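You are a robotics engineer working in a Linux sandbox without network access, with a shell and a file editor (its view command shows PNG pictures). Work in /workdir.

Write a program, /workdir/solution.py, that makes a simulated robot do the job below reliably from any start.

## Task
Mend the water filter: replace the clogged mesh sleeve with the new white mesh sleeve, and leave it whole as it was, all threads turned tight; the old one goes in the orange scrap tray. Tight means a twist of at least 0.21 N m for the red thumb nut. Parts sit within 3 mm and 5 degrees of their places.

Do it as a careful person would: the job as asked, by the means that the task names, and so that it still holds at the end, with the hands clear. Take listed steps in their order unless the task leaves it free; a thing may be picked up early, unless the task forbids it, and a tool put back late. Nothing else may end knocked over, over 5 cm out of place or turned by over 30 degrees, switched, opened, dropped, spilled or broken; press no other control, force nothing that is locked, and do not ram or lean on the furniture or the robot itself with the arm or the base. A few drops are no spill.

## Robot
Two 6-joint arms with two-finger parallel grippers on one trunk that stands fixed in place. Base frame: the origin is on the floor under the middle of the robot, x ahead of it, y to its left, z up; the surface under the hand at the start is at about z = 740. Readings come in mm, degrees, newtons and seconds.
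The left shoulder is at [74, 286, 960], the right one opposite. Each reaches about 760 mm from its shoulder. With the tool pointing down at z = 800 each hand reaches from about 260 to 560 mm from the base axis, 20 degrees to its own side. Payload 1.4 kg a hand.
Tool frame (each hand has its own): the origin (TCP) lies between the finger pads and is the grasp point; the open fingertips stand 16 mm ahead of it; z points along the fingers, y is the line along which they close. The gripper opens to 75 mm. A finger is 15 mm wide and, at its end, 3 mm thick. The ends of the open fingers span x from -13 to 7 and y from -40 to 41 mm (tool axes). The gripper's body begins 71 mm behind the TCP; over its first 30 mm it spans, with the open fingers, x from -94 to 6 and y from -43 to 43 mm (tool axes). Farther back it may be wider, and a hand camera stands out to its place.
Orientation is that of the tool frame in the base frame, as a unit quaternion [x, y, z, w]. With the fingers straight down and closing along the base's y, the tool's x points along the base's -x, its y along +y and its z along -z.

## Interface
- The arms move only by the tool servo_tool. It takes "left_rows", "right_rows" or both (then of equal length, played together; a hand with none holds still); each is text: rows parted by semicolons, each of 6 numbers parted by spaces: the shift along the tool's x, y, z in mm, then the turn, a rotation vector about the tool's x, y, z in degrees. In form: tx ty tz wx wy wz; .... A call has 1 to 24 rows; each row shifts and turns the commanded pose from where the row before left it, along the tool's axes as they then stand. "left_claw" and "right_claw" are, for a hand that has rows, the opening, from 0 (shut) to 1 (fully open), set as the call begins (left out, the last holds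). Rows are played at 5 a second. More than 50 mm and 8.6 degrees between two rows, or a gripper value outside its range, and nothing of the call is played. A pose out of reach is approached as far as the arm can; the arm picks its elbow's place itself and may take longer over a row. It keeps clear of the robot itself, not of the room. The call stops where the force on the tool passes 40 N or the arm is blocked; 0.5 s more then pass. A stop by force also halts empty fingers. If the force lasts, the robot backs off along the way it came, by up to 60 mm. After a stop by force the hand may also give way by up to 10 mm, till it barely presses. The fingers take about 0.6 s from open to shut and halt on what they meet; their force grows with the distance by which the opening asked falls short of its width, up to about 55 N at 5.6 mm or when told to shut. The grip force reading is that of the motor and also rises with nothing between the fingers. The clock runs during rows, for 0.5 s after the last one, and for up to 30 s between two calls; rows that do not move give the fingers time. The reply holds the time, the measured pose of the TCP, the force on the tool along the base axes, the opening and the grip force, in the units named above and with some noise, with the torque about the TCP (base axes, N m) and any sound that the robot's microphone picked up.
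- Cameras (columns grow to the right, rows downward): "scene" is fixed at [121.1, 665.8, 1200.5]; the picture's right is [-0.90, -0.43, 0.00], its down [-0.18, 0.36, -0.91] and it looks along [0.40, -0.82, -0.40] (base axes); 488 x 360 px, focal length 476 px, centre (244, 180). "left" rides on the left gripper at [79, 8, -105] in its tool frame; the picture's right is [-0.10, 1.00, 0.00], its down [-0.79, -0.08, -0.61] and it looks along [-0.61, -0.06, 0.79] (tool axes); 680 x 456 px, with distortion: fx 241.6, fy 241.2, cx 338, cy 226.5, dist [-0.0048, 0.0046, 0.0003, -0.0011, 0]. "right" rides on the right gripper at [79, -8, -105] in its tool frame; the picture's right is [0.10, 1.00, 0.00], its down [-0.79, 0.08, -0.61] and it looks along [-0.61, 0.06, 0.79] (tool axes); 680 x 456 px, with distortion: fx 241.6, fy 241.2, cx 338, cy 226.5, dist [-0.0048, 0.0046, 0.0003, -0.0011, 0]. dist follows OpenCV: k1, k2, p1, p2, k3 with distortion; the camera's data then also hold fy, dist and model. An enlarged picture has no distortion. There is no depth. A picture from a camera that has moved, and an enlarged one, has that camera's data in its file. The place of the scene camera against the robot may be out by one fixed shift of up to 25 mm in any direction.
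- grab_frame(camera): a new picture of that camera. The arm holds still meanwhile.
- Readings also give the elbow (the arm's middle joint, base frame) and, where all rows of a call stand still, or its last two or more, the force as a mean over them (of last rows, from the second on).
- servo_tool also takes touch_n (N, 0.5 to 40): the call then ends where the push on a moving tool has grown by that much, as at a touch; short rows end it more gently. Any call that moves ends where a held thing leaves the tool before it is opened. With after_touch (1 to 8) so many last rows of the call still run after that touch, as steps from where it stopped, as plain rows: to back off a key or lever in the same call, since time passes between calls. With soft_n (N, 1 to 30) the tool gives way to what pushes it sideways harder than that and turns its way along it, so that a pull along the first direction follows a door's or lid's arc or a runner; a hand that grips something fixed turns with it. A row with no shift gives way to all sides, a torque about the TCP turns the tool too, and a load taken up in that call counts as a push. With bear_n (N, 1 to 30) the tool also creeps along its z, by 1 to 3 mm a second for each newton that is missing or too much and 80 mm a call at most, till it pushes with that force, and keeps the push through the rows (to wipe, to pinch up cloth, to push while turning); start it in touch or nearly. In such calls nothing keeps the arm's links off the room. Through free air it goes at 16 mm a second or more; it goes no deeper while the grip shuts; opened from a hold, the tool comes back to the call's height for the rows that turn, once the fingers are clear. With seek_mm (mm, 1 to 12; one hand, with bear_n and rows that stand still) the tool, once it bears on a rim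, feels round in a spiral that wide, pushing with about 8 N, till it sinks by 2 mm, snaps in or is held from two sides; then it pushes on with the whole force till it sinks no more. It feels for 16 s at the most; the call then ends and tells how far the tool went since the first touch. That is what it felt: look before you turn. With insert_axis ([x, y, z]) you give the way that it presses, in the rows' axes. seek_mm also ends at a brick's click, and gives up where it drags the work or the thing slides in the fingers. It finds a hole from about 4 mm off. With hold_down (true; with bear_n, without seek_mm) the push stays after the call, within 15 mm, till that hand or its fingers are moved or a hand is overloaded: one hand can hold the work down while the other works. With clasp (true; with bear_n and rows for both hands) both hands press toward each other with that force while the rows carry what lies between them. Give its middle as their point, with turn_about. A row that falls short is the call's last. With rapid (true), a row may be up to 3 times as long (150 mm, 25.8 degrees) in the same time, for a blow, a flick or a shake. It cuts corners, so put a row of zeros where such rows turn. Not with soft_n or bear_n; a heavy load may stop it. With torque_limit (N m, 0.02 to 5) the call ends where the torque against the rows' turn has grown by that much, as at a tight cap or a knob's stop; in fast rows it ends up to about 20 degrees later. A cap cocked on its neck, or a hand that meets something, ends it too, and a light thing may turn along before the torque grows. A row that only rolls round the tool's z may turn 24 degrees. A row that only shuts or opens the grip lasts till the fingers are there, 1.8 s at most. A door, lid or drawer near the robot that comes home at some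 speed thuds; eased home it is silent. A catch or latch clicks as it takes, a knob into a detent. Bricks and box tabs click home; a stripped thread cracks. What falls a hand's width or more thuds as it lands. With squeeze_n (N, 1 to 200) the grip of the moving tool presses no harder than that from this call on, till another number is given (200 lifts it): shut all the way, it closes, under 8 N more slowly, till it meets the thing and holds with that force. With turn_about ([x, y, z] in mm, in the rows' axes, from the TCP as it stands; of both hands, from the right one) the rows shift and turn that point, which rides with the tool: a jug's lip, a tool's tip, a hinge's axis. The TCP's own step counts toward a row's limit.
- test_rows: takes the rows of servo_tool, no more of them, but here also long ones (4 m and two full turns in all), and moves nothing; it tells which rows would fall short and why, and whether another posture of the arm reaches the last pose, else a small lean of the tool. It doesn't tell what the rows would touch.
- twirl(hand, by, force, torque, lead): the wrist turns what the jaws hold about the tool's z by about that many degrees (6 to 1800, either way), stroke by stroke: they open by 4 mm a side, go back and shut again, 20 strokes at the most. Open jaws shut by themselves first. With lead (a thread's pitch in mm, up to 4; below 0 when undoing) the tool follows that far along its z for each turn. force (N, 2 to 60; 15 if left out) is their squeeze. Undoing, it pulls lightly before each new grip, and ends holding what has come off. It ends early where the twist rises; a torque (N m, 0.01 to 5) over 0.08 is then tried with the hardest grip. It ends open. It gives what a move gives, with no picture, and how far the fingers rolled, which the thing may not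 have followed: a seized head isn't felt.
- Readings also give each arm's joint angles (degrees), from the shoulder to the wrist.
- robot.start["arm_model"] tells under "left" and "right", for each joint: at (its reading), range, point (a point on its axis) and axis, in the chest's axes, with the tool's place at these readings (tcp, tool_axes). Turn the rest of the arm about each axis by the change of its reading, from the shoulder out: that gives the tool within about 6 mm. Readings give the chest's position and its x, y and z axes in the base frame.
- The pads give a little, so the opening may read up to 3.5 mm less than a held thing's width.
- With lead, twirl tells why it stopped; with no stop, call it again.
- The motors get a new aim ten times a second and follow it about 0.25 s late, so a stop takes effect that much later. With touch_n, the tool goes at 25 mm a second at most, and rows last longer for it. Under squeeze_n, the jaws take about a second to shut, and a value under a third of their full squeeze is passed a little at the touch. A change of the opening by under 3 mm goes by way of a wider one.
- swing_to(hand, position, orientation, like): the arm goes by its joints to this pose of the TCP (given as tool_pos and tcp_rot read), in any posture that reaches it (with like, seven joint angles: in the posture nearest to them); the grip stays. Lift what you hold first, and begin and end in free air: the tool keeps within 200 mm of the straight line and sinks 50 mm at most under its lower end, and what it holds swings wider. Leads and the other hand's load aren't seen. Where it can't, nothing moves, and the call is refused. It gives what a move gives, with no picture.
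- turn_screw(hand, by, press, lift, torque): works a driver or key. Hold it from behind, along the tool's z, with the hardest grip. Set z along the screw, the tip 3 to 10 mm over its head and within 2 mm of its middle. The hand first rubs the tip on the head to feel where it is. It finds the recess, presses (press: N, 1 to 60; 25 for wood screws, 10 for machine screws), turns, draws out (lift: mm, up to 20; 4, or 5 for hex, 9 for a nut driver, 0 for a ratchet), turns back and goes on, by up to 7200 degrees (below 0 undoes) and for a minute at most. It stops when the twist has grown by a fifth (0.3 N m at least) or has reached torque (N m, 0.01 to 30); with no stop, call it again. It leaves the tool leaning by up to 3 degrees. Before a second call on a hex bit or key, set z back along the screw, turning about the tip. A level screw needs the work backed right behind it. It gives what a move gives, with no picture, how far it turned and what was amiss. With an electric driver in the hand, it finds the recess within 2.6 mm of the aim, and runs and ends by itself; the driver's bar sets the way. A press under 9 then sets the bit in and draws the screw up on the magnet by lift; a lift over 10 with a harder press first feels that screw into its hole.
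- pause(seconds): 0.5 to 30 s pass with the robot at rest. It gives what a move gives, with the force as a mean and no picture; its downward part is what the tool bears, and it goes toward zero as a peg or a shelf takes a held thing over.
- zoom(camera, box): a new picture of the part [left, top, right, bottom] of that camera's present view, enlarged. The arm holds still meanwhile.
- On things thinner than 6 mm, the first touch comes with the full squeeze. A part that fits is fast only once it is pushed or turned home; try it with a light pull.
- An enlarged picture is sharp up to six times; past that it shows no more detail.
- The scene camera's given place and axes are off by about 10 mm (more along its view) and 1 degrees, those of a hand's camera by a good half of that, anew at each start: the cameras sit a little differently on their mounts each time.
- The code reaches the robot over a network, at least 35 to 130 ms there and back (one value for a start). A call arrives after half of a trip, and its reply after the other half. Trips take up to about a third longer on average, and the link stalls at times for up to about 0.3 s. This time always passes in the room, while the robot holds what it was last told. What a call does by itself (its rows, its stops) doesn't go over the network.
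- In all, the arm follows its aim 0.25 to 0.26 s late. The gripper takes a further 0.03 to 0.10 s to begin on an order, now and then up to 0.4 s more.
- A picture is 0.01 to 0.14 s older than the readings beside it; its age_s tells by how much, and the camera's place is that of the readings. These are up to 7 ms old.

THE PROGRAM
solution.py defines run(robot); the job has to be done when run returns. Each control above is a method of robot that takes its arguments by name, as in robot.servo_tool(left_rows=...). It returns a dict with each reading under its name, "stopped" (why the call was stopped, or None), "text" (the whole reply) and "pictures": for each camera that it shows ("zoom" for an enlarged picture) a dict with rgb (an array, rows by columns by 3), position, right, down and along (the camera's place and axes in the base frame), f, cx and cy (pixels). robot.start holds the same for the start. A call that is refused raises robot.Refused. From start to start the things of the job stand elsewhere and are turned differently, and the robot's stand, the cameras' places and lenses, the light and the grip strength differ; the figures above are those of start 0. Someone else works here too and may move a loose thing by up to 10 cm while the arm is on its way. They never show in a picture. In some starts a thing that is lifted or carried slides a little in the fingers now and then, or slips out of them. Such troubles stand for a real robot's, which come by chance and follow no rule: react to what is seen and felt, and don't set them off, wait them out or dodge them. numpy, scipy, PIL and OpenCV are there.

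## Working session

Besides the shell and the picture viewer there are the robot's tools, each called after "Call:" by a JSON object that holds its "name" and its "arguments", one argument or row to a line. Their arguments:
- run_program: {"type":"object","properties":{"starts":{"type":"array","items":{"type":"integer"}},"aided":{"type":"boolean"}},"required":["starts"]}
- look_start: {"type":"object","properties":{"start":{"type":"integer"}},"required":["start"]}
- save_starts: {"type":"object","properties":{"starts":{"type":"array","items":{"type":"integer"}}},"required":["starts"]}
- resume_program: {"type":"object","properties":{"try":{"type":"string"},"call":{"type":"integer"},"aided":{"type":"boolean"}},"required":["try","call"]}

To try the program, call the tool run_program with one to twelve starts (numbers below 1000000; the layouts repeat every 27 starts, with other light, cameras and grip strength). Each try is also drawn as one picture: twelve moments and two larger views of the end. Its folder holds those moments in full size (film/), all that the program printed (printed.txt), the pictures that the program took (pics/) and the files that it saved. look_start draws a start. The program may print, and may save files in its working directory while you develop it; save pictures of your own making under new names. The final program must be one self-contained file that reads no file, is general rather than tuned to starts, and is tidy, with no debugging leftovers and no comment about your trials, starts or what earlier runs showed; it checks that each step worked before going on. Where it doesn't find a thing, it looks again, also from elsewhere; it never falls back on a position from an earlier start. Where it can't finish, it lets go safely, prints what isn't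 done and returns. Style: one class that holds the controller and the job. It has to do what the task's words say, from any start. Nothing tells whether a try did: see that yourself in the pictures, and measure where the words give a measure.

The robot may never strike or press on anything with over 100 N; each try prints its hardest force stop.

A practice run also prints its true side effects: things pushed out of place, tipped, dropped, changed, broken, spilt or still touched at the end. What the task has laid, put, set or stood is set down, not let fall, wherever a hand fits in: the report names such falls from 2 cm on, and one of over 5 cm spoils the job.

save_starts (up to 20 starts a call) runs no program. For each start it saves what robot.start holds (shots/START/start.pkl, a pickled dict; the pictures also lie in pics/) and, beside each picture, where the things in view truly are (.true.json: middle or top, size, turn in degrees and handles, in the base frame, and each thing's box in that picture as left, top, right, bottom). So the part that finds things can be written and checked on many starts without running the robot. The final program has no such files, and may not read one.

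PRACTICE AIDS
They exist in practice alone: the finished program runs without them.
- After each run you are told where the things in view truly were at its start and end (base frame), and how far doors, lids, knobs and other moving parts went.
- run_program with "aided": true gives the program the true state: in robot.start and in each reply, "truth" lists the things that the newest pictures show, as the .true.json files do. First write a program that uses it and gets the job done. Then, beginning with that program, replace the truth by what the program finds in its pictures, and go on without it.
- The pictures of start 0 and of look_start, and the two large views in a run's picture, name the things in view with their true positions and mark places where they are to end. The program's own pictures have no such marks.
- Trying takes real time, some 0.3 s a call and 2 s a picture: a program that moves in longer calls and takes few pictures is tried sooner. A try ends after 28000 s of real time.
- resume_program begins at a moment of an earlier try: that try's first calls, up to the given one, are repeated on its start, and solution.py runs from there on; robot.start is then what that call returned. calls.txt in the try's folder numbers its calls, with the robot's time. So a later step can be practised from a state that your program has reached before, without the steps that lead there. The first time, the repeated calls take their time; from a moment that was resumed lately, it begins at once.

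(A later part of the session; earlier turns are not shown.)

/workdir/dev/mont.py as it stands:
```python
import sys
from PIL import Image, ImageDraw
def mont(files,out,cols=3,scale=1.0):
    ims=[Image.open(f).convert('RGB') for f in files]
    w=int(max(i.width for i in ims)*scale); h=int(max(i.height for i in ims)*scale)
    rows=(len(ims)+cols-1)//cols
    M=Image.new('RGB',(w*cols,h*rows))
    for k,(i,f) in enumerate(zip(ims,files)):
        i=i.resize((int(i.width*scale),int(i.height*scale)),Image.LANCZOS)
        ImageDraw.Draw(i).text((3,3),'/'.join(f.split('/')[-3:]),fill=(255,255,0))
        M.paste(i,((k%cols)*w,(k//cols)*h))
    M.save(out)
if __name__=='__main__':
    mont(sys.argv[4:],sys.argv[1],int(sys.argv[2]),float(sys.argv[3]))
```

View /workdir/dev/m.png

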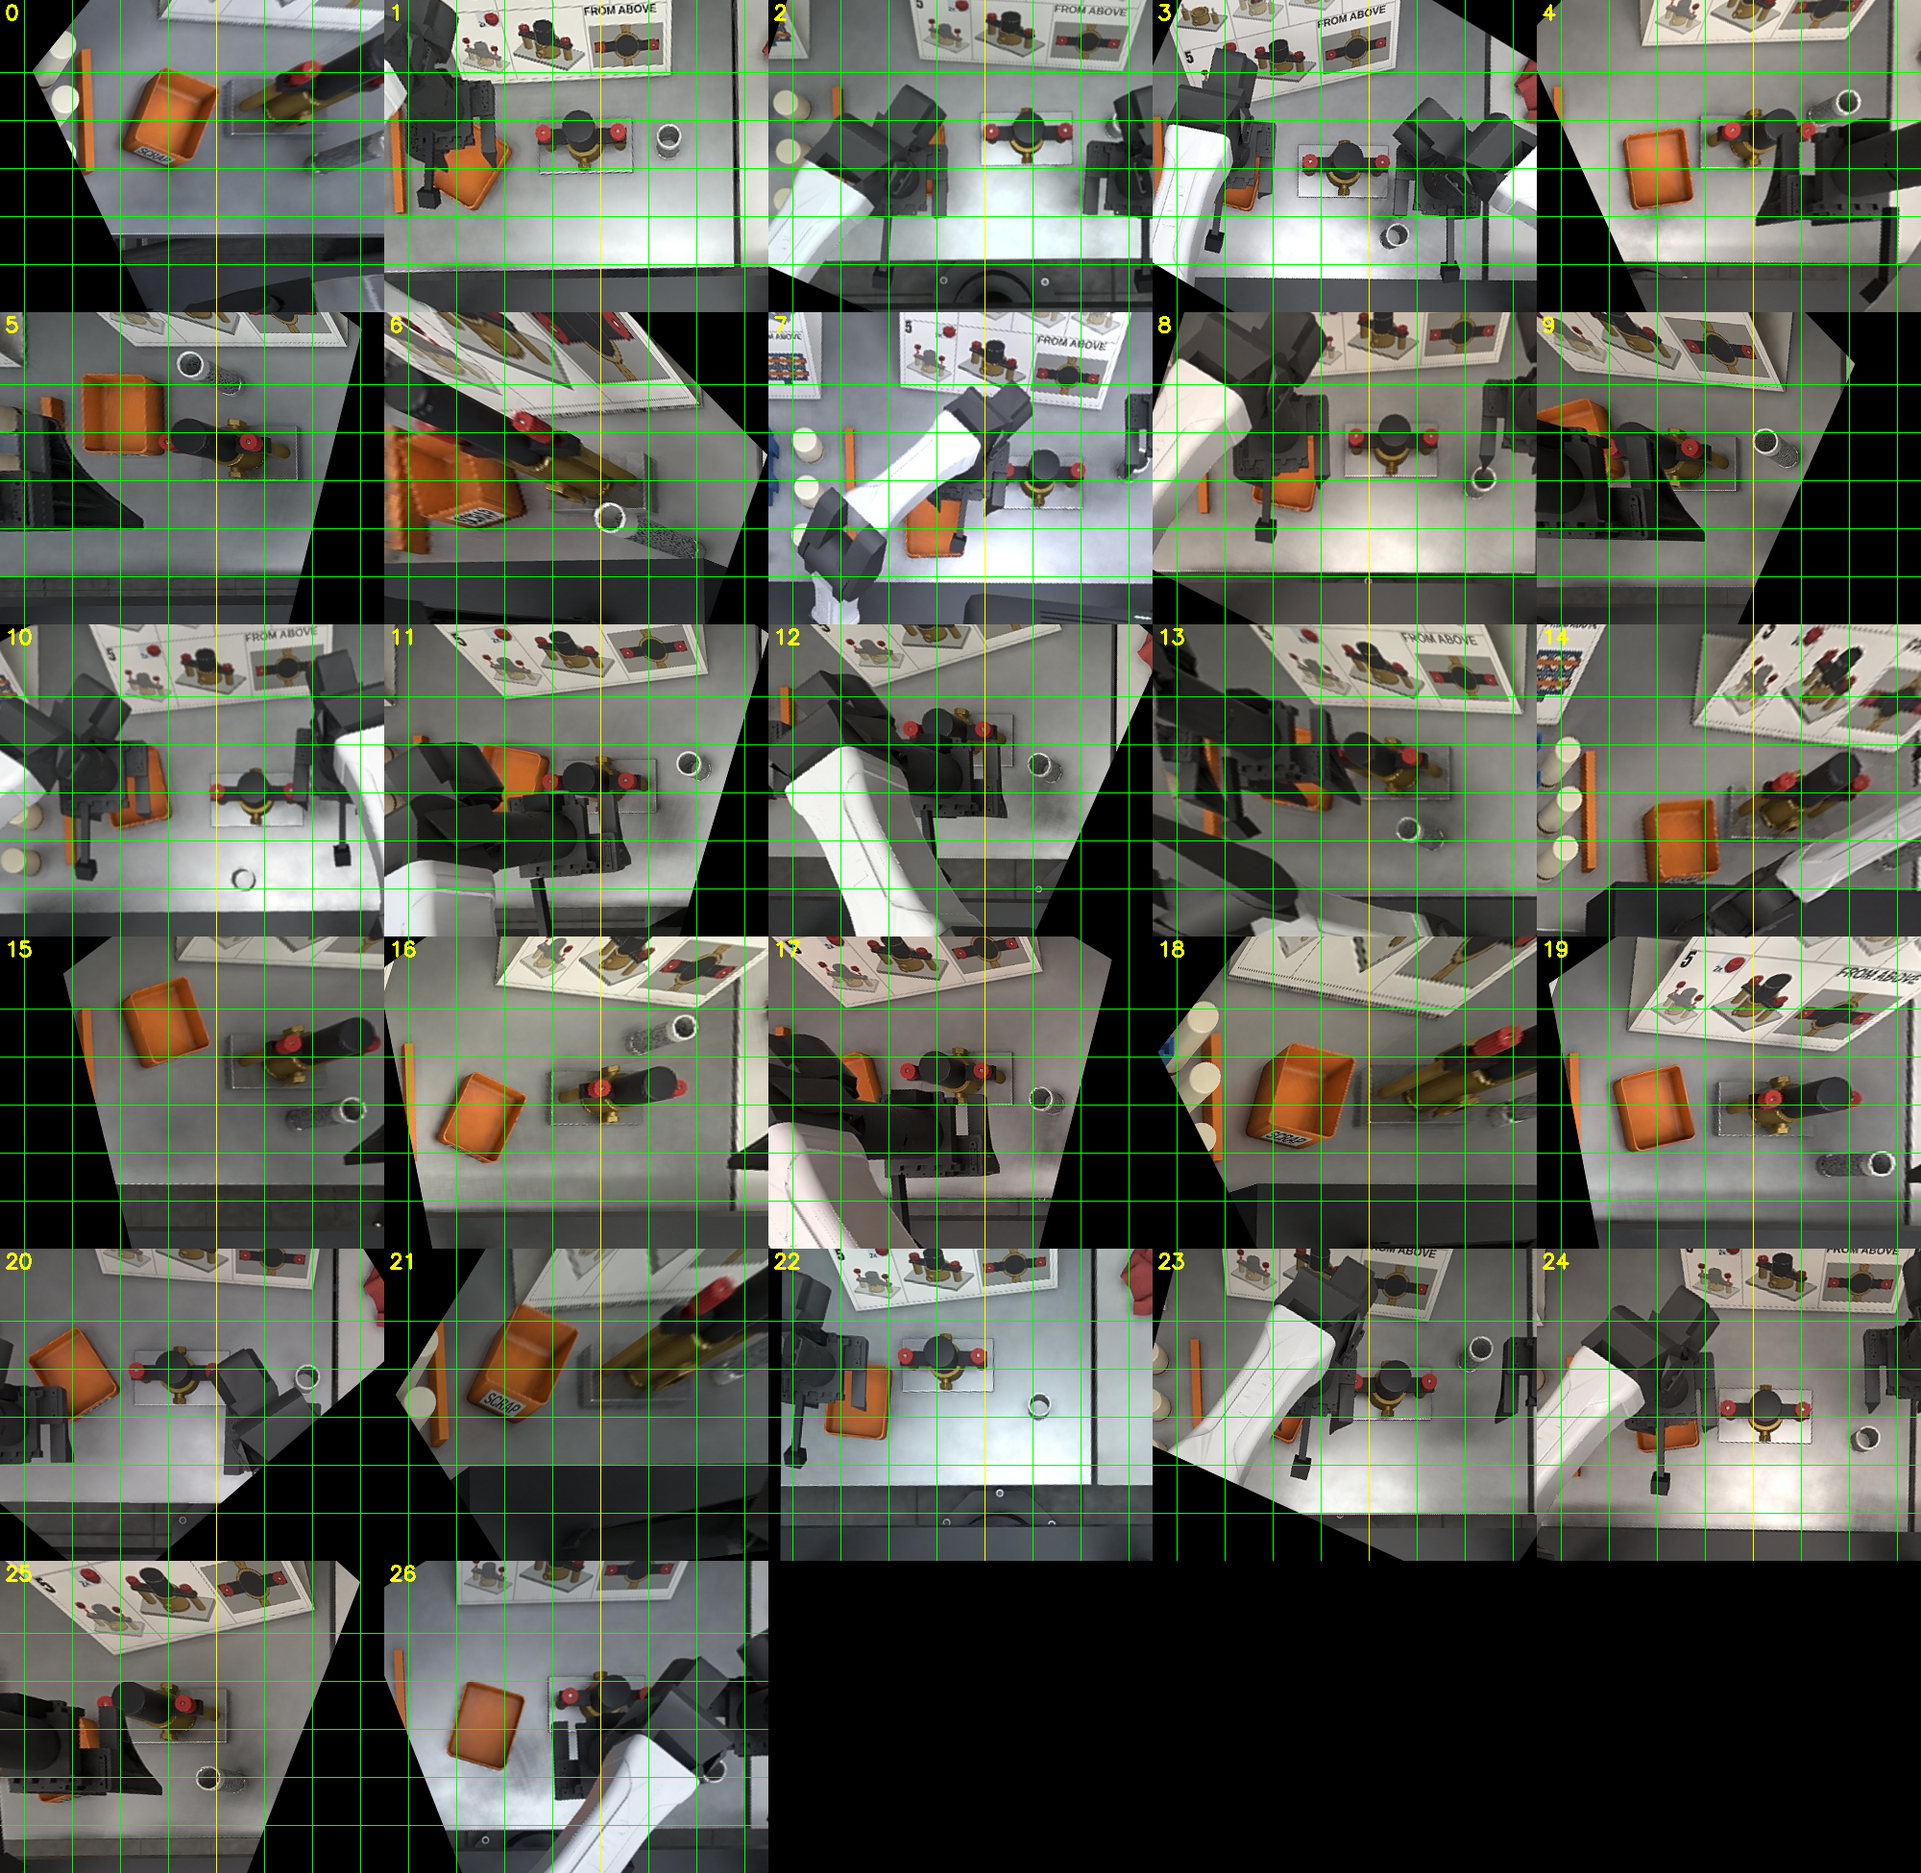

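```bash
cd /workdir; cat > dev/lib0.py <<'EOF'
import numpy as np, json, pickle
from scipy.spatial.transform import Rotation as Rot
np.set_printoptions(linewidth=200,suppress=True,precision=2)
D=Rot.from_quat([0,1,0,0])
def down(yaw): return Rot.from_euler('z',yaw,degrees=True)*D
class Dev:
    def __init__(s,robot):
        s.r=robot;s.last=robot.start;s.log=[]
        s.cmd={h:(np.array(robot.start[h+'_tool_pos']),Rot.from_quat(robot.start[h+'_tcp_rot'])) for h in('left','right')}
    def goto(s,h,p,R,claw=None,step=25,still=0,**kw):
        p=np.array(p,float);p0,R0=s.cmd[h]
        w=(R0.inv()*R).as_rotvec(degrees=True)
        n=int(max(np.linalg.norm(p-p0)/step,np.linalg.norm(w)/7))+1
        rows=[];Rc=R0
        for i in range(n):
            t=Rc.inv().apply((p-p0)/n)
            rows.append(' '.join('%.3f'%v for v in [*t,*(w/n)]))
            Rc=Rc*Rot.from_rotvec(w/n,degrees=True)
        rows+=['0 0 0 0 0 0']*still
        while rows:
            k=dict(kw);k[h+'_rows']=';'.join(rows[:24]);rows=rows[24:]
            if claw is not None: k[h+'_claw']=claw
            s.last=l=s.r.servo_tool(**k)
        s.cmd[h]=(p,R)
        s.log.append(dict(kind='move',h=h,p=p,R=R.as_matrix(),reply={k:v for k,v in l.items() if k!='pictures'}))
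        print('goto',h,p,'err',l[h+'_tool_pos']-p,(Rot.from_quat(l[h+'_tcp_rot'])*R.inv()).as_rotvec(degrees=True),l[h+'_joint angles'],l[h+'_force'],l['stopped'])
        return l
    def pic(s,cam,box=None,tag=''):
        r=s.r.grab_frame(camera=cam) if box is None else s.r.zoom(camera=cam,box=[int(b) for b in box])
        p=list(r['pictures'].values())[0]
        s.log.append(dict(kind='pic',cam=cam,tag=tag,pic=p,truth=r.get('truth'),reply={k:v for k,v in s.last.items() if k!='pictures'}))
        return p
    def save(s): pickle.dump(dict(start=s.r.start,log=s.log),open('log.pkl','wb'))
def proj(p,P):
    P=np.asarray(P,float)-p['position'];z=P@p['along']
    return np.stack([p['f']*(P@p['right'])/z+p['cx'],p['f']*(P@p['down'])/z+p['cy']],-1)
EOF
cat > solution.py <<'EOF'
import sys; sys.path.insert(0,'/workdir/dev')
from lib0 import *
def run(robot):
    d=Dev(robot)
    sc=robot.start['pictures']['scene']
    d.goto('right',[300,-280,1000],down(0))
    P=np.array([330,200,960.])
    for yaw,claw in ((-25,1),(-25,0.4),(-70,1),(-115,1),(-115,0.4),(-115,0),(20,1),(65,1)):
        d.goto('left',P,down(yaw),claw,still=4)
        u=proj(sc,P+[0,0,35])
        d.pic('scene',[u[0]-85,u[1]-63,u[0]+85,u[1]+63],tag=f'{yaw} {claw}')
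    d.goto('left',P,down(0),1,still=4)
    for c in (1,0.7,0.4,0):
        d.goto('left',P,down(0),c,still=4)
        d.pic('left',[200,150,480,337])
    for ax in range(3):
        for k in (2,4,6,8,10,12,14,16,14,12,10,8,6,4,2,0,-2,-4,-6,-8,-4,0):
            e=np.zeros(3);e[ax]=k
            d.goto('left',P+[50,-100,-50]+e,down(0),1)
    d.save()
EOF
```

```text
(no output)
```

Call:
{"name": "run_program", "arguments": {
  "starts": [18]
}}

```text
start 18: the program ran to its end; ended at 88 s after 92 calls; force stops 0; side effects: none; picture: runs/006_start18/film.png
truly, at the start (base frame, mm): 
truly, at the end (base frame, mm): 
, -1.1] None
goto left [380. 100. 918.] err [-1.5 -2.1 -4.7] [0.   0.34 0.11] [29.1, 33.3, 0.0, 76.6, 70.3, 89.8, 29.2] [-1.3, 0.3, -1.1] None
goto left [380. 100. 920.] err [-1.8 -2.  -4.6] [0.   0.34 0.11] [29.1, 33.4, 0.0, 76.1, 70.8, 89.8, 29.2] [-0.8, -0.8, -1.2] None
goto left [380. 100. 922.] err [-1.4 -2.1 -4.7] [0.   0.34 0.11] [29.1, 33.4, 0.0, 75.6, 71.3, 89.8, 29.2] [-1.5, 0.3, -1.8] None
goto left [380. 100. 924.] err [-1.7 -1.8 -5.8] [0.11 0.34 0.11] [29.0, 33.3, 0.0, 75.5, 71.6, 89.8, 29.2] [-1.0, -1.6, -1.5] None
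goto left [380. 100. 926.] err [-1.7 -1.7 -5.7] [0.11 0.46 0.11] [29.0, 33.3, 0.0, 75.1, 72.1, 89.8, 29.2] [-1.1, -0.1, -1.0] None
goto left [380. 100. 924.] err [-1.4 -1.8 -3.9] [0.   0.34 0.11] [29.0, 33.3, 0.0, 75.1, 71.9, 89.8, 29.2] [0.2, -1.3, -1.1] None
goto left [380. 100. 922.] err [-1.3 -1.9 -2. ] [0.   0.34 0.11] [29.0, 33.3, 0.0, 75.1, 71.9, 89.8, 29.2] [1.1, -1.3, -0.3] None
goto left [380. 100. 920.] err [-1.2 -1.9 -0.2] [0.   0.34 0.23] [29.0, 33.3, 0.0, 75.2, 71.8, 89.8, 29.2] [1.5, -0.3, -0.2] None
goto left [380. 100. 918.] err [-1.4 -2.   0.5] [0.   0.46 0.23] [29.0, 33.3, 0.0, 75.5, 71.5, 89.8, 29.2] [1.0, -1.4, 1.6] None
goto left [380. 100. 916.] err [-2.1 -1.4  0.2] [0.11 0.46 0.23] [29.0, 33.3, 0.0, 76.0, 71.1, 89.8, 29.2] [0.7, -0.6, -0.1] None
goto left [380. 100. 914.] err [-1.7 -1.6  0.8] [0.   0.46 0.23] [29.0, 33.3, 0.0, 76.3, 70.7, 89.8, 29.2] [1.1, -1.0, 0.1] None
goto left [380. 100. 912.] err [-2.  -1.4  1.1] [0.11 0.46 0.23] [29.0, 33.3, 0.0, 76.7, 70.4, 89.8, 29.2] [-0.3, -0.6, 1.2] None
goto left [380. 100. 910.] err [-0.9 -2.1  2.2] [-0.11  0.11  0.23] [29.0, 33.3, 0.0, 76.8, 69.9, 89.8, 29.2] [1.0, -1.2, 0.5] None
goto left [380. 100. 908.] err [-0.9 -2.   2.5] [-0.11  0.11  0.23] [29.0, 33.3, 0.0, 77.2, 69.5, 89.8, 29.2] [1.8, -1.1, 0.3] None
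goto left [380. 100. 906.] err [-0.9 -1.9  3.6] [-0.11  0.11  0.23] [29.0, 33.3, 0.0, 77.5, 69.2, 89.8, 29.2] [0.9, -0.7, 0.5] None
goto left [380. 100. 904.] err [-0.9 -2.   3.6] [-0.23  0.    0.23] [29.0, 33.3, 0.0, 77.9, 68.8, 89.8, 29.2] [1.0, -0.4, 0.5] None
goto left [380. 100. 902.] err [-0.9 -2.   4. ] [-0.23 -0.11  0.23] [29.0, 33.3, 0.0, 78.3, 68.3, 89.8, 29.2] [-0.2, -0.5, 0.4] None
goto left [380. 100. 906.] err [-1.1 -1.7  0.4] [-0.23  0.    0.23] [29.0, 33.3, 0.0, 78.2, 68.4, 89.8, 29.2] [0.8, -0.6, 0.3] None
goto left [380. 100. 910.] err [-1.5 -1.2 -2.7] [-0.11  0.23  0.23] [29.0, 33.3, 0.0, 78.0, 68.8, 89.8, 29.2] [-1.1, 0.1, -0.1] None
```

```bash
cd /workdir; head -62 runs/006_start18/printed.txt | cut -c1-170; python3 dev/mont.py dev/m.png 4 1 $(ls runs/006_start18/pics/*zoom.png | head -8);python3 dev/mont.py dev/m2.png 2 1.3 $(ls runs/006_start18/pics/*zoom.png | tail -4)
```

```text
goto right [ 300. -280. 1000.] err [ 0.2  1.1 -1.3] [ 0.    0.69 -0.34] [4.2, 3.5, 0.0, 96.9, 80.3, 89.9, 4.5] [2.3, 1.0, 0.3] None
goto left [330. 200. 960.] err [-0.9 -1.   4.7] [ 0.35 -0.55  0.29] [21.3, 12.7, 0.0, 93.8, 73.2, 90.4, -3.4] [-0.5, -0.7, 0.9] None
goto left [330. 200. 960.] err [-0.8 -0.6  4.6] [ 0.26 -0.41  0.04] [21.3, 12.7, 0.0, 93.8, 73.2, 90.4, -3.6] [-1.0, -0.4, 1.0] None
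goto left [330. 200. 960.] err [ 0.3  1.4 -1.7] [0.37 0.72 0.94] [26.0, 11.0, 0.0, 97.6, 72.2, 90.1, -43.1] [0.8, -0.9, 0.6] None
goto left [330. 200. 960.] err [-0.2  0.  -1.7] [0.4  0.66 0.66] [29.1, 4.4, 0.0, 105.0, 71.4, 90.0, -85.2] [1.0, -0.9, 0.3] None
goto left [330. 200. 960.] err [-0.2  0.  -1.7] [0.4  0.66 0.66] [29.1, 4.4, 0.0, 105.0, 71.4, 90.0, -85.2] [1.3, -0.4, 0.8] None
goto left [330. 200. 960.] err [-0.3  0.  -1.6] [0.4  0.66 0.66] [29.1, 4.4, 0.0, 105.0, 71.4, 90.0, -85.2] [0.7, -0.3, 0.0] None
goto left [330. 200. 960.] err [ 2.1 -0.5 -2.2] [ 0.17  0.38 -0.77] [15.4, 12.1, 0.0, 96.2, 72.0, 90.0, 34.6] [0.9, -1.4, 0.4] None
goto left [330. 200. 960.] err [-0.9 -0.3 -2. ] [ 0.27  0.85 -0.73] [11.9, 6.0, 0.0, 103.4, 71.6, 90.1, 76.1] [1.1, -0.7, 0.8] None
goto left [330. 200. 960.] err [-0.1  1.4  0.7] [-0.11 -0.23  0.8 ] [17.3, 12.2, 0.0, 95.4, 72.1, 90.0, 18.1] [-1.7, 1.3, -0.4] None
goto left [330. 200. 960.] err [0.  1.4 0.8] [-0.11 -0.34  0.8 ] [17.3, 12.2, 0.0, 95.4, 72.1, 90.0, 18.1] [-2.7, 1.0, -0.5] None
goto left [330. 200. 960.] err [-0.1  1.   0.6] [-0.11 -0.34  0.57] [17.4, 12.2, 0.0, 95.3, 72.1, 90.0, 18.1] [-1.4, 0.2, 0.2] None
goto left [330. 200. 960.] err [0.  1.1 0.6] [-0.11 -0.34  0.69] [17.4, 12.3, 0.0, 95.3, 72.1, 90.0, 18.1] [-1.0, -0.5, -1.1] None
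goto left [330. 200. 960.] err [0.1 1.2 0.6] [-0.11 -0.34  0.69] [17.4, 12.3, 0.0, 95.3, 72.1, 90.0, 18.1] [-1.3, 0.1, -0.3] None
goto left [382. 100. 910.] err [-4.1  4.1  2.9] [-0.11  0.34 -0.11] [28.4, 32.5, 0.0, 78.0, 69.7, 89.8, 28.2] [-1.8, 1.6, -0.1] None
goto left [384. 100. 910.] err [-3.1  3.1  2.9] [-0.23  0.11 -0.11] [28.3, 33.1, 0.0, 77.1, 69.8, 89.8, 28.2] [-4.0, 2.0, -1.3] None
goto left [386. 100. 910.] err [-2.4  1.5  2.9] [-0.23 -0.23 -0.11] [28.3, 33.5, 0.0, 76.3, 69.8, 89.8, 28.2] [-1.9, 1.2, -0.4] None
goto left [388. 100. 910.] err [-2.   0.5  2.6] [-0.34 -0.34 -0.11] [28.3, 34.0, 0.0, 75.7, 69.8, 89.8, 28.2] [-2.0, 1.3, -1.1] None
goto left [390. 100. 910.] err [-0.7 -0.7  3. ] [-0.57 -0.69  0.  ] [28.2, 34.4, 0.0, 74.9, 69.9, 89.8, 28.2] [-2.3, 0.5, -0.8] None
goto left [392. 100. 910.] err [-1.2 -1.5  2.7] [-0.57 -0.69  0.  ] [28.2, 34.8, 0.0, 74.3, 70.1, 89.8, 28.2] [-3.4, 2.2, -1.0] None
goto left [394. 100. 910.] err [-0.7 -2.   1.8] [-0.57 -0.8   0.11] [28.1, 35.3, 0.0, 73.6, 70.1, 89.8, 28.2] [-2.0, 1.0, 0.3] None
goto left [396. 100. 910.] err [-0.8 -2.5  2.4] [-0.57 -0.92  0.11] [28.0, 35.7, 0.0, 72.8, 70.4, 89.8, 28.2] [-2.3, 1.2, -0.8] None
goto left [394. 100. 910.] err [ 1.3 -2.7  2.5] [-0.69 -0.92  0.11] [28.1, 35.7, 0.0, 72.9, 70.3, 89.8, 28.2] [-1.1, 0.0, 0.7] None
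goto left [392. 100. 910.] err [ 1.4 -2.4  1.4] [-0.46 -0.57  0.11] [28.1, 35.6, 0.0, 73.3, 70.3, 89.8, 28.2] [0.4, -0.3, 0.1] None
goto left [390. 100. 910.] err [ 1.4 -2.6  0. ] [-0.34 -0.34  0.  ] [28.3, 35.5, 0.0, 73.7, 70.3, 89.8, 28.3] [3.8, -2.2, 0.9] None
goto left [388. 100. 910.] err [ 0.4 -0.9 -2.6] [ 0.    0.34 -0.11] [28.3, 35.5, 0.0, 74.5, 70.2, 89.8, 28.2] [2.3, -2.0, 0.7] None
goto left [386. 100. 910.] err [-0.7  0.5 -4.6] [ 0.23  0.8  -0.11] [28.3, 35.4, 0.0, 75.2, 70.2, 89.8, 28.2] [2.5, -1.3, 0.6] None
goto left [384. 100. 910.] err [-0.4  1.1 -5.2] [ 0.46  1.03 -0.11] [28.3, 35.2, 0.0, 75.8, 70.1, 89.8, 28.3] [3.6, -1.0, 1.1] None
goto left [382. 100. 910.] err [-0.5  1.6 -4.6] [ 0.34  1.15 -0.11] [28.4, 34.7, 0.0, 76.4, 70.0, 89.8, 28.3] [2.8, -1.1, -0.1] None
goto left [380. 100. 910.] err [-0.2  1.2 -4.5] [ 0.34  1.15 -0.11] [28.6, 34.4, 0.0, 76.8, 69.9, 89.8, 28.5] [1.7, -1.2, 0.6] None
goto left [378. 100. 910.] err [-0.4  2.1 -4.6] [ 0.34  1.15 -0.11] [28.6, 33.8, 0.0, 77.8, 69.5, 89.8, 28.5] [2.9, -1.8, 1.0] None
goto left [376. 100. 910.] err [-1.   2.1 -4.3] [ 0.34  1.15 -0.11] [28.8, 33.3, 0.0, 78.6, 69.3, 89.8, 28.7] [0.7, 0.1, -0.8] None
goto left [374. 100. 910.] err [ 0.1  1.7 -4.9] [ 0.34  1.15 -0.11] [28.9, 33.2, 0.0, 78.9, 69.1, 89.8, 28.8] [2.0, -1.0, 0.3] None
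goto left [372. 100. 910.] err [-0.2  2.2 -4.7] [ 0.34  1.15 -0.11] [29.0, 32.7, 0.0, 79.6, 68.9, 89.8, 28.9] [2.0, -0.3, -0.7] None
goto left [376. 100. 910.] err [-3.9  2.4 -4.7] [ 0.34  1.15 -0.11] [29.0, 32.8, 0.0, 79.5, 69.0, 89.8, 28.9] [-0.1, 0.1, -0.8] None
goto left [380. 100. 910.] err [-1.3 -0.6  0.9] [-0.34 -0.11  0.  ] [28.9, 32.8, 0.0, 77.9, 69.0, 89.8, 28.9] [-1.3, 0.3, -0.2] None
goto left [380. 102. 910.] err [-0.6 -2.1  1.2] [-0.34 -0.23  0.11] [28.7, 32.8, 0.0, 77.9, 69.0, 89.8, 28.8] [1.3, -0.4, 0.5] None
goto left [380. 104. 910.] err [-0.1 -3.4  0.9] [-0.34 -0.23  0.23] [28.6, 32.8, 0.0, 77.9, 69.0, 89.8, 28.8] [0.6, -2.0, -0.3] None
goto left [380. 106. 910.] err [ 0.1 -3.5  0.5] [-0.23 -0.11  0.23] [28.4, 32.8, 0.0, 78.0, 69.0, 89.8, 28.7] [1.5, -1.7, -0.2] None
goto left [380. 108. 910.] err [ 0.  -2.5 -0.9] [-0.11  0.23  0.34] [28.0, 32.8, 0.0, 78.4, 68.9, 89.8, 28.3] [-0.6, -0.3, 0.8] None
goto left [380. 110. 910.] err [-0.1 -2.9 -1.3] [0.   0.34 0.34] [27.8, 32.7, 0.0, 78.6, 68.9, 89.8, 28.1] [2.1, -2.1, 0.6] None
goto left [380. 112. 910.] err [-2.2 -2.2 -3.5] [0.34 0.92 0.34] [27.6, 32.7, 0.0, 79.3, 68.9, 89.9, 27.9] [2.4, -1.5, 0.2] None
goto left [380. 114. 910.] err [-1.4 -2.2 -3.7] [0.34 0.92 0.34] [27.4, 32.7, 0.0, 79.3, 68.9, 89.9, 27.7] [1.6, -1.6, 0.6] None
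goto left [380. 116. 910.] err [-2.2 -2.2 -4.5] [0.34 1.03 0.23] [27.1, 32.6, 0.0, 79.7, 68.8, 89.9, 27.4] [2.5, -3.0, 0.1] None
goto left [380. 114. 910.] err [-2.4 -0.6 -4.7] [0.34 1.03 0.23] [27.2, 32.6, 0.0, 79.7, 68.8, 89.9, 27.4] [2.3, -1.8, -0.3] None
goto left [380. 112. 910.] err [-3.   0.4 -4.4] [0.34 1.03 0.11] [27.4, 32.6, 0.0, 79.7, 68.8, 89.9, 27.5] [1.4, -0.3, -0.6] None
goto left [380. 110. 910.] err [-3.2  1.9 -4.5] [0.46 1.15 0.  ] [27.5, 32.6, 0.0, 79.7, 68.8, 89.9, 27.5] [0.7, 0.5, -0.4] None
goto left [380. 108. 910.] err [-3.   2.9 -3.8] [ 0.23  1.03 -0.11] [27.6, 32.6, 0.0, 79.5, 68.9, 89.8, 27.5] [-1.8, 1.7, -0.6] None
goto left [380. 106. 910.] err [-1.1  2.4 -2.1] [ 0.11  0.46 -0.11] [27.8, 32.7, 0.0, 78.9, 68.9, 89.8, 27.7] [-3.0, 2.2, -0.9] None
goto left [380. 104. 910.] err [-0.8  3.5 -1.1] [ 0.    0.34 -0.11] [27.9, 32.6, 0.0, 78.7, 68.9, 89.8, 27.8] [-1.7, 1.7, 0.0] None
goto left [380. 102. 910.] err [-0.4  2.1  0.2] [-0.23  0.   -0.11] [28.3, 32.7, 0.0, 78.3, 68.9, 89.8, 28.1] [-1.5, 0.8, 0.4] None
goto left [380. 100. 910.] err [0.7 1.8 1.9] [-0.46 -0.46 -0.11] [28.5, 32.7, 0.0, 77.9, 68.9, 89.8, 28.3] [-2.0, 2.8, 0.0] None
goto left [380.  98. 910.] err [0.  2.1 1.7] [-0.46 -0.46 -0.11] [28.7, 32.7, 0.0, 77.9, 68.9, 89.8, 28.6] [-1.4, 1.5, 0.0] None
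goto left [380.  96. 910.] err [0.  1.6 2.1] [-0.46 -0.46 -0.11] [29.0, 32.9, 0.0, 77.4, 69.0, 89.8, 28.9] [-3.6, 2.8, -0.6] None
goto left [380.  94. 910.] err [0.2 1.8 2.3] [-0.46 -0.57 -0.23] [29.2, 33.0, 0.0, 77.2, 69.1, 89.8, 29.1] [-2.7, 1.5, -1.2] None
goto left [380.  92. 910.] err [0.9 1.1 2.8] [-0.57 -0.57 -0.23] [29.5, 33.4, 0.0, 76.5, 69.3, 89.8, 29.3] [-2.2, 2.3, -0.4] None
goto left [380.  96. 910.] err [ 1.8 -1.7  2.8] [-0.57 -0.69  0.  ] [29.3, 33.4, 0.0, 76.5, 69.2, 89.8, 29.3] [1.2, 0.1, 0.1] None
goto left [380. 100. 910.] err [ 0.  -3.1  0.2] [-0.23 -0.23  0.11] [29.1, 33.3, 0.0, 77.2, 69.2, 89.8, 29.2] [1.1, -0.4, 1.5] None
goto left [380. 100. 912.] err [-0.1 -3.  -1.8] [-0.23 -0.11  0.11] [29.1, 33.3, 0.0, 77.2, 69.2, 89.8, 29.2] [0.5, 0.1, -1.0] None
goto left [380. 100. 914.] err [-1.  -2.5 -3.5] [-0.23  0.11  0.11] [29.1, 33.3, 0.0, 77.2, 69.4, 89.8, 29.2] [-0.9, -0.3, 0.1] None
goto left [380. 100. 916.] err [-1.4 -2.3 -4.3] [0.   0.23 0.11] [29.1, 33.4, 0.0, 76.9, 69.9, 89.8, 29.2] [-1.1, -0.4, -1.1] None
goto left [380. 100. 918.] err [-1.5 -2.1 -4.7] [0.   0.34 0.11] [29.1, 33.3, 0.0, 76.6, 70.3, 89.8, 29.2] [-1.3, 0.3, -1.1] None
```

View /workdir/dev/m.png

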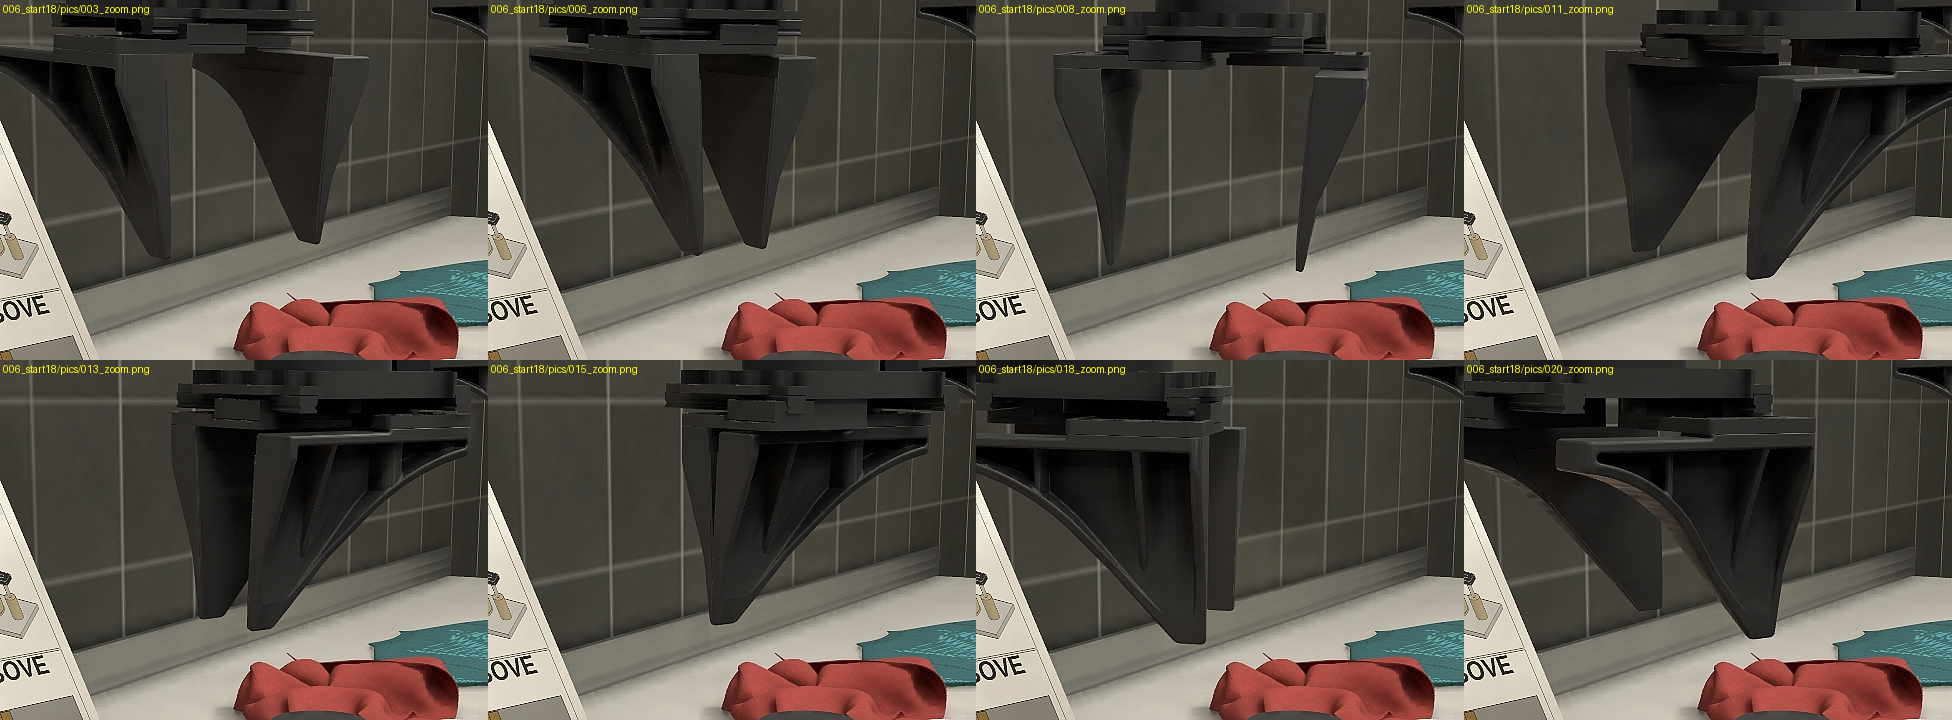

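View /workdir/dev/m2.png

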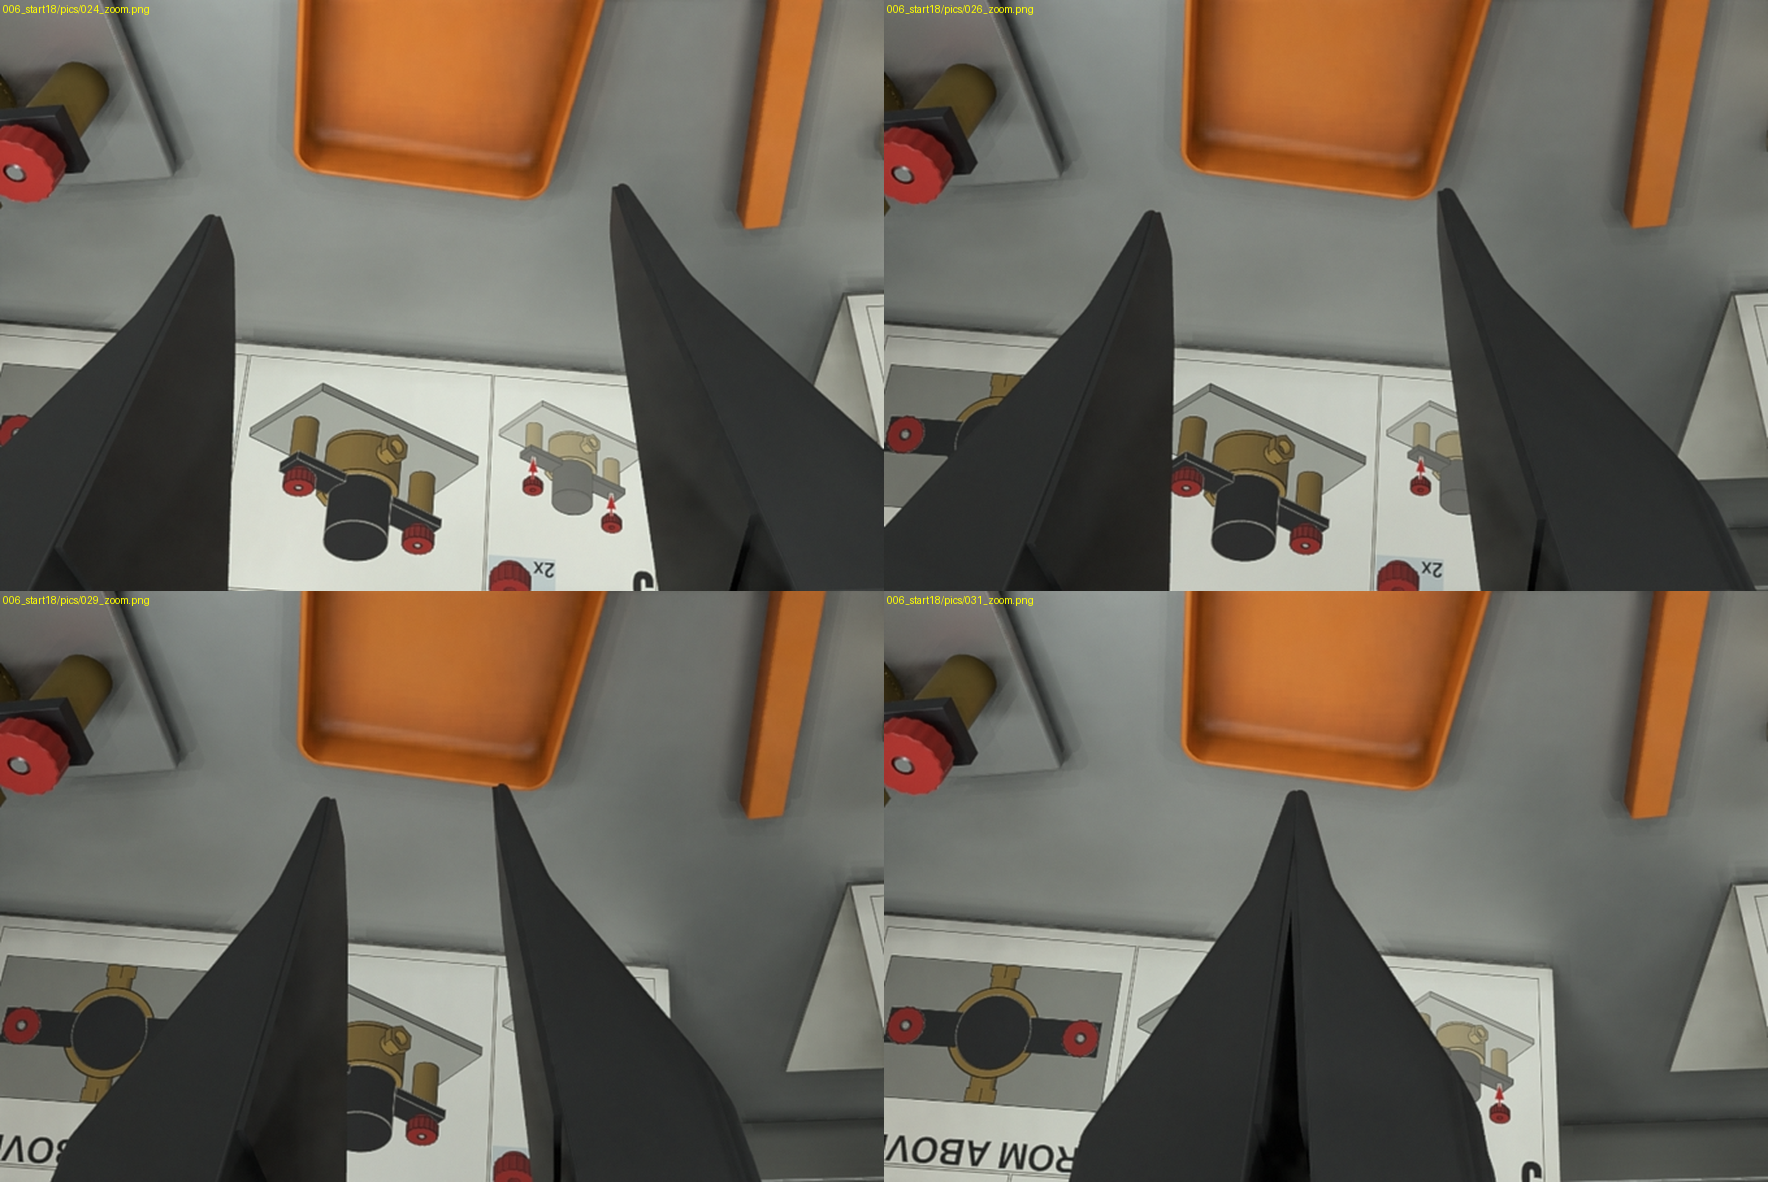

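```bash
cd /workdir; cat > solution.py <<'EOF'
import sys; sys.path.insert(0,'/workdir/dev')
from lib0 import *
CAM={'left':(np.array([79.3,7.8,-104.3]),np.array([[-0.10,0.995,0],[-0.785,-0.079,-0.615],[-0.612,-0.062,0.788]])),
     'right':(np.array([79.3,-7.8,-104.8]),np.array([[0.10,0.995,0],[-0.785,0.079,-0.615],[-0.612,0.062,0.788]]))}
def box(d,h,pts,m=15):
    R=Rot.from_quat(d.last[h+'_tcp_rot']);c,A=CAM[h]
    q=(R.inv().apply(np.array(pts)-d.last[h+'_tool_pos'])-c)@A.T
    u=q[:,:2]/q[:,2:]*241.5+[338,226.5]
    lo,hi=u.min(0)-m,u.max(0)+m
    return [max(lo[0],0),max(lo[1],0),min(hi[0],680),min(hi[1],456)]
def run(robot):
    d=Dev(robot)
    F=np.array([390,10,740.])
    pts=[F+[x,y,z] for x in(-55,55) for y in (-95,95) for z in (0,)]+[F+[0,y,82] for y in(-85,85)]+[F+[x,0,110] for x in(-30,30)]
    sc=robot.start['pictures']['scene'];u=proj(sc,pts)
    d.pic('scene',[*(u.min(0)-8),*(u.max(0)+8)])
    for h,s in (('right',-1),('left',1)):
        o='left' if h=='right' else 'right'
        d.goto(o,[280,-s*330,1000],down(0))
        d.goto(h,[330,s*100,960],down(0),1)
        for c in (1,0.45,0):
            d.goto(h,[330,s*100,960],down(0),c,still=4)
            d.pic(h,[230,160,450,307],tag='fingers')
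        for (x,y,z,yaw) in ((340,60,940,0),(380,0,920,0),(380,0,880,0),(390,70,880,0),(390,70,850,0),(390,70,850,-30),(390,70,850,30),(390,70,860,60),(390,70,880,-60),(390,0,890,-60),(390,0,890,45),(390,0,890,70),(330,70,850,0),(300,0,850,0),(390,70,880,0)):
            d.goto(h,[x,10+s*y,z+10],down(yaw*s),1,still=2)
            d.pic(h,box(d,h,pts),tag='filter')
        d.goto(h,[330,s*100,960],down(0),1)
    d.save()
EOF
```

```text
(no output)
```

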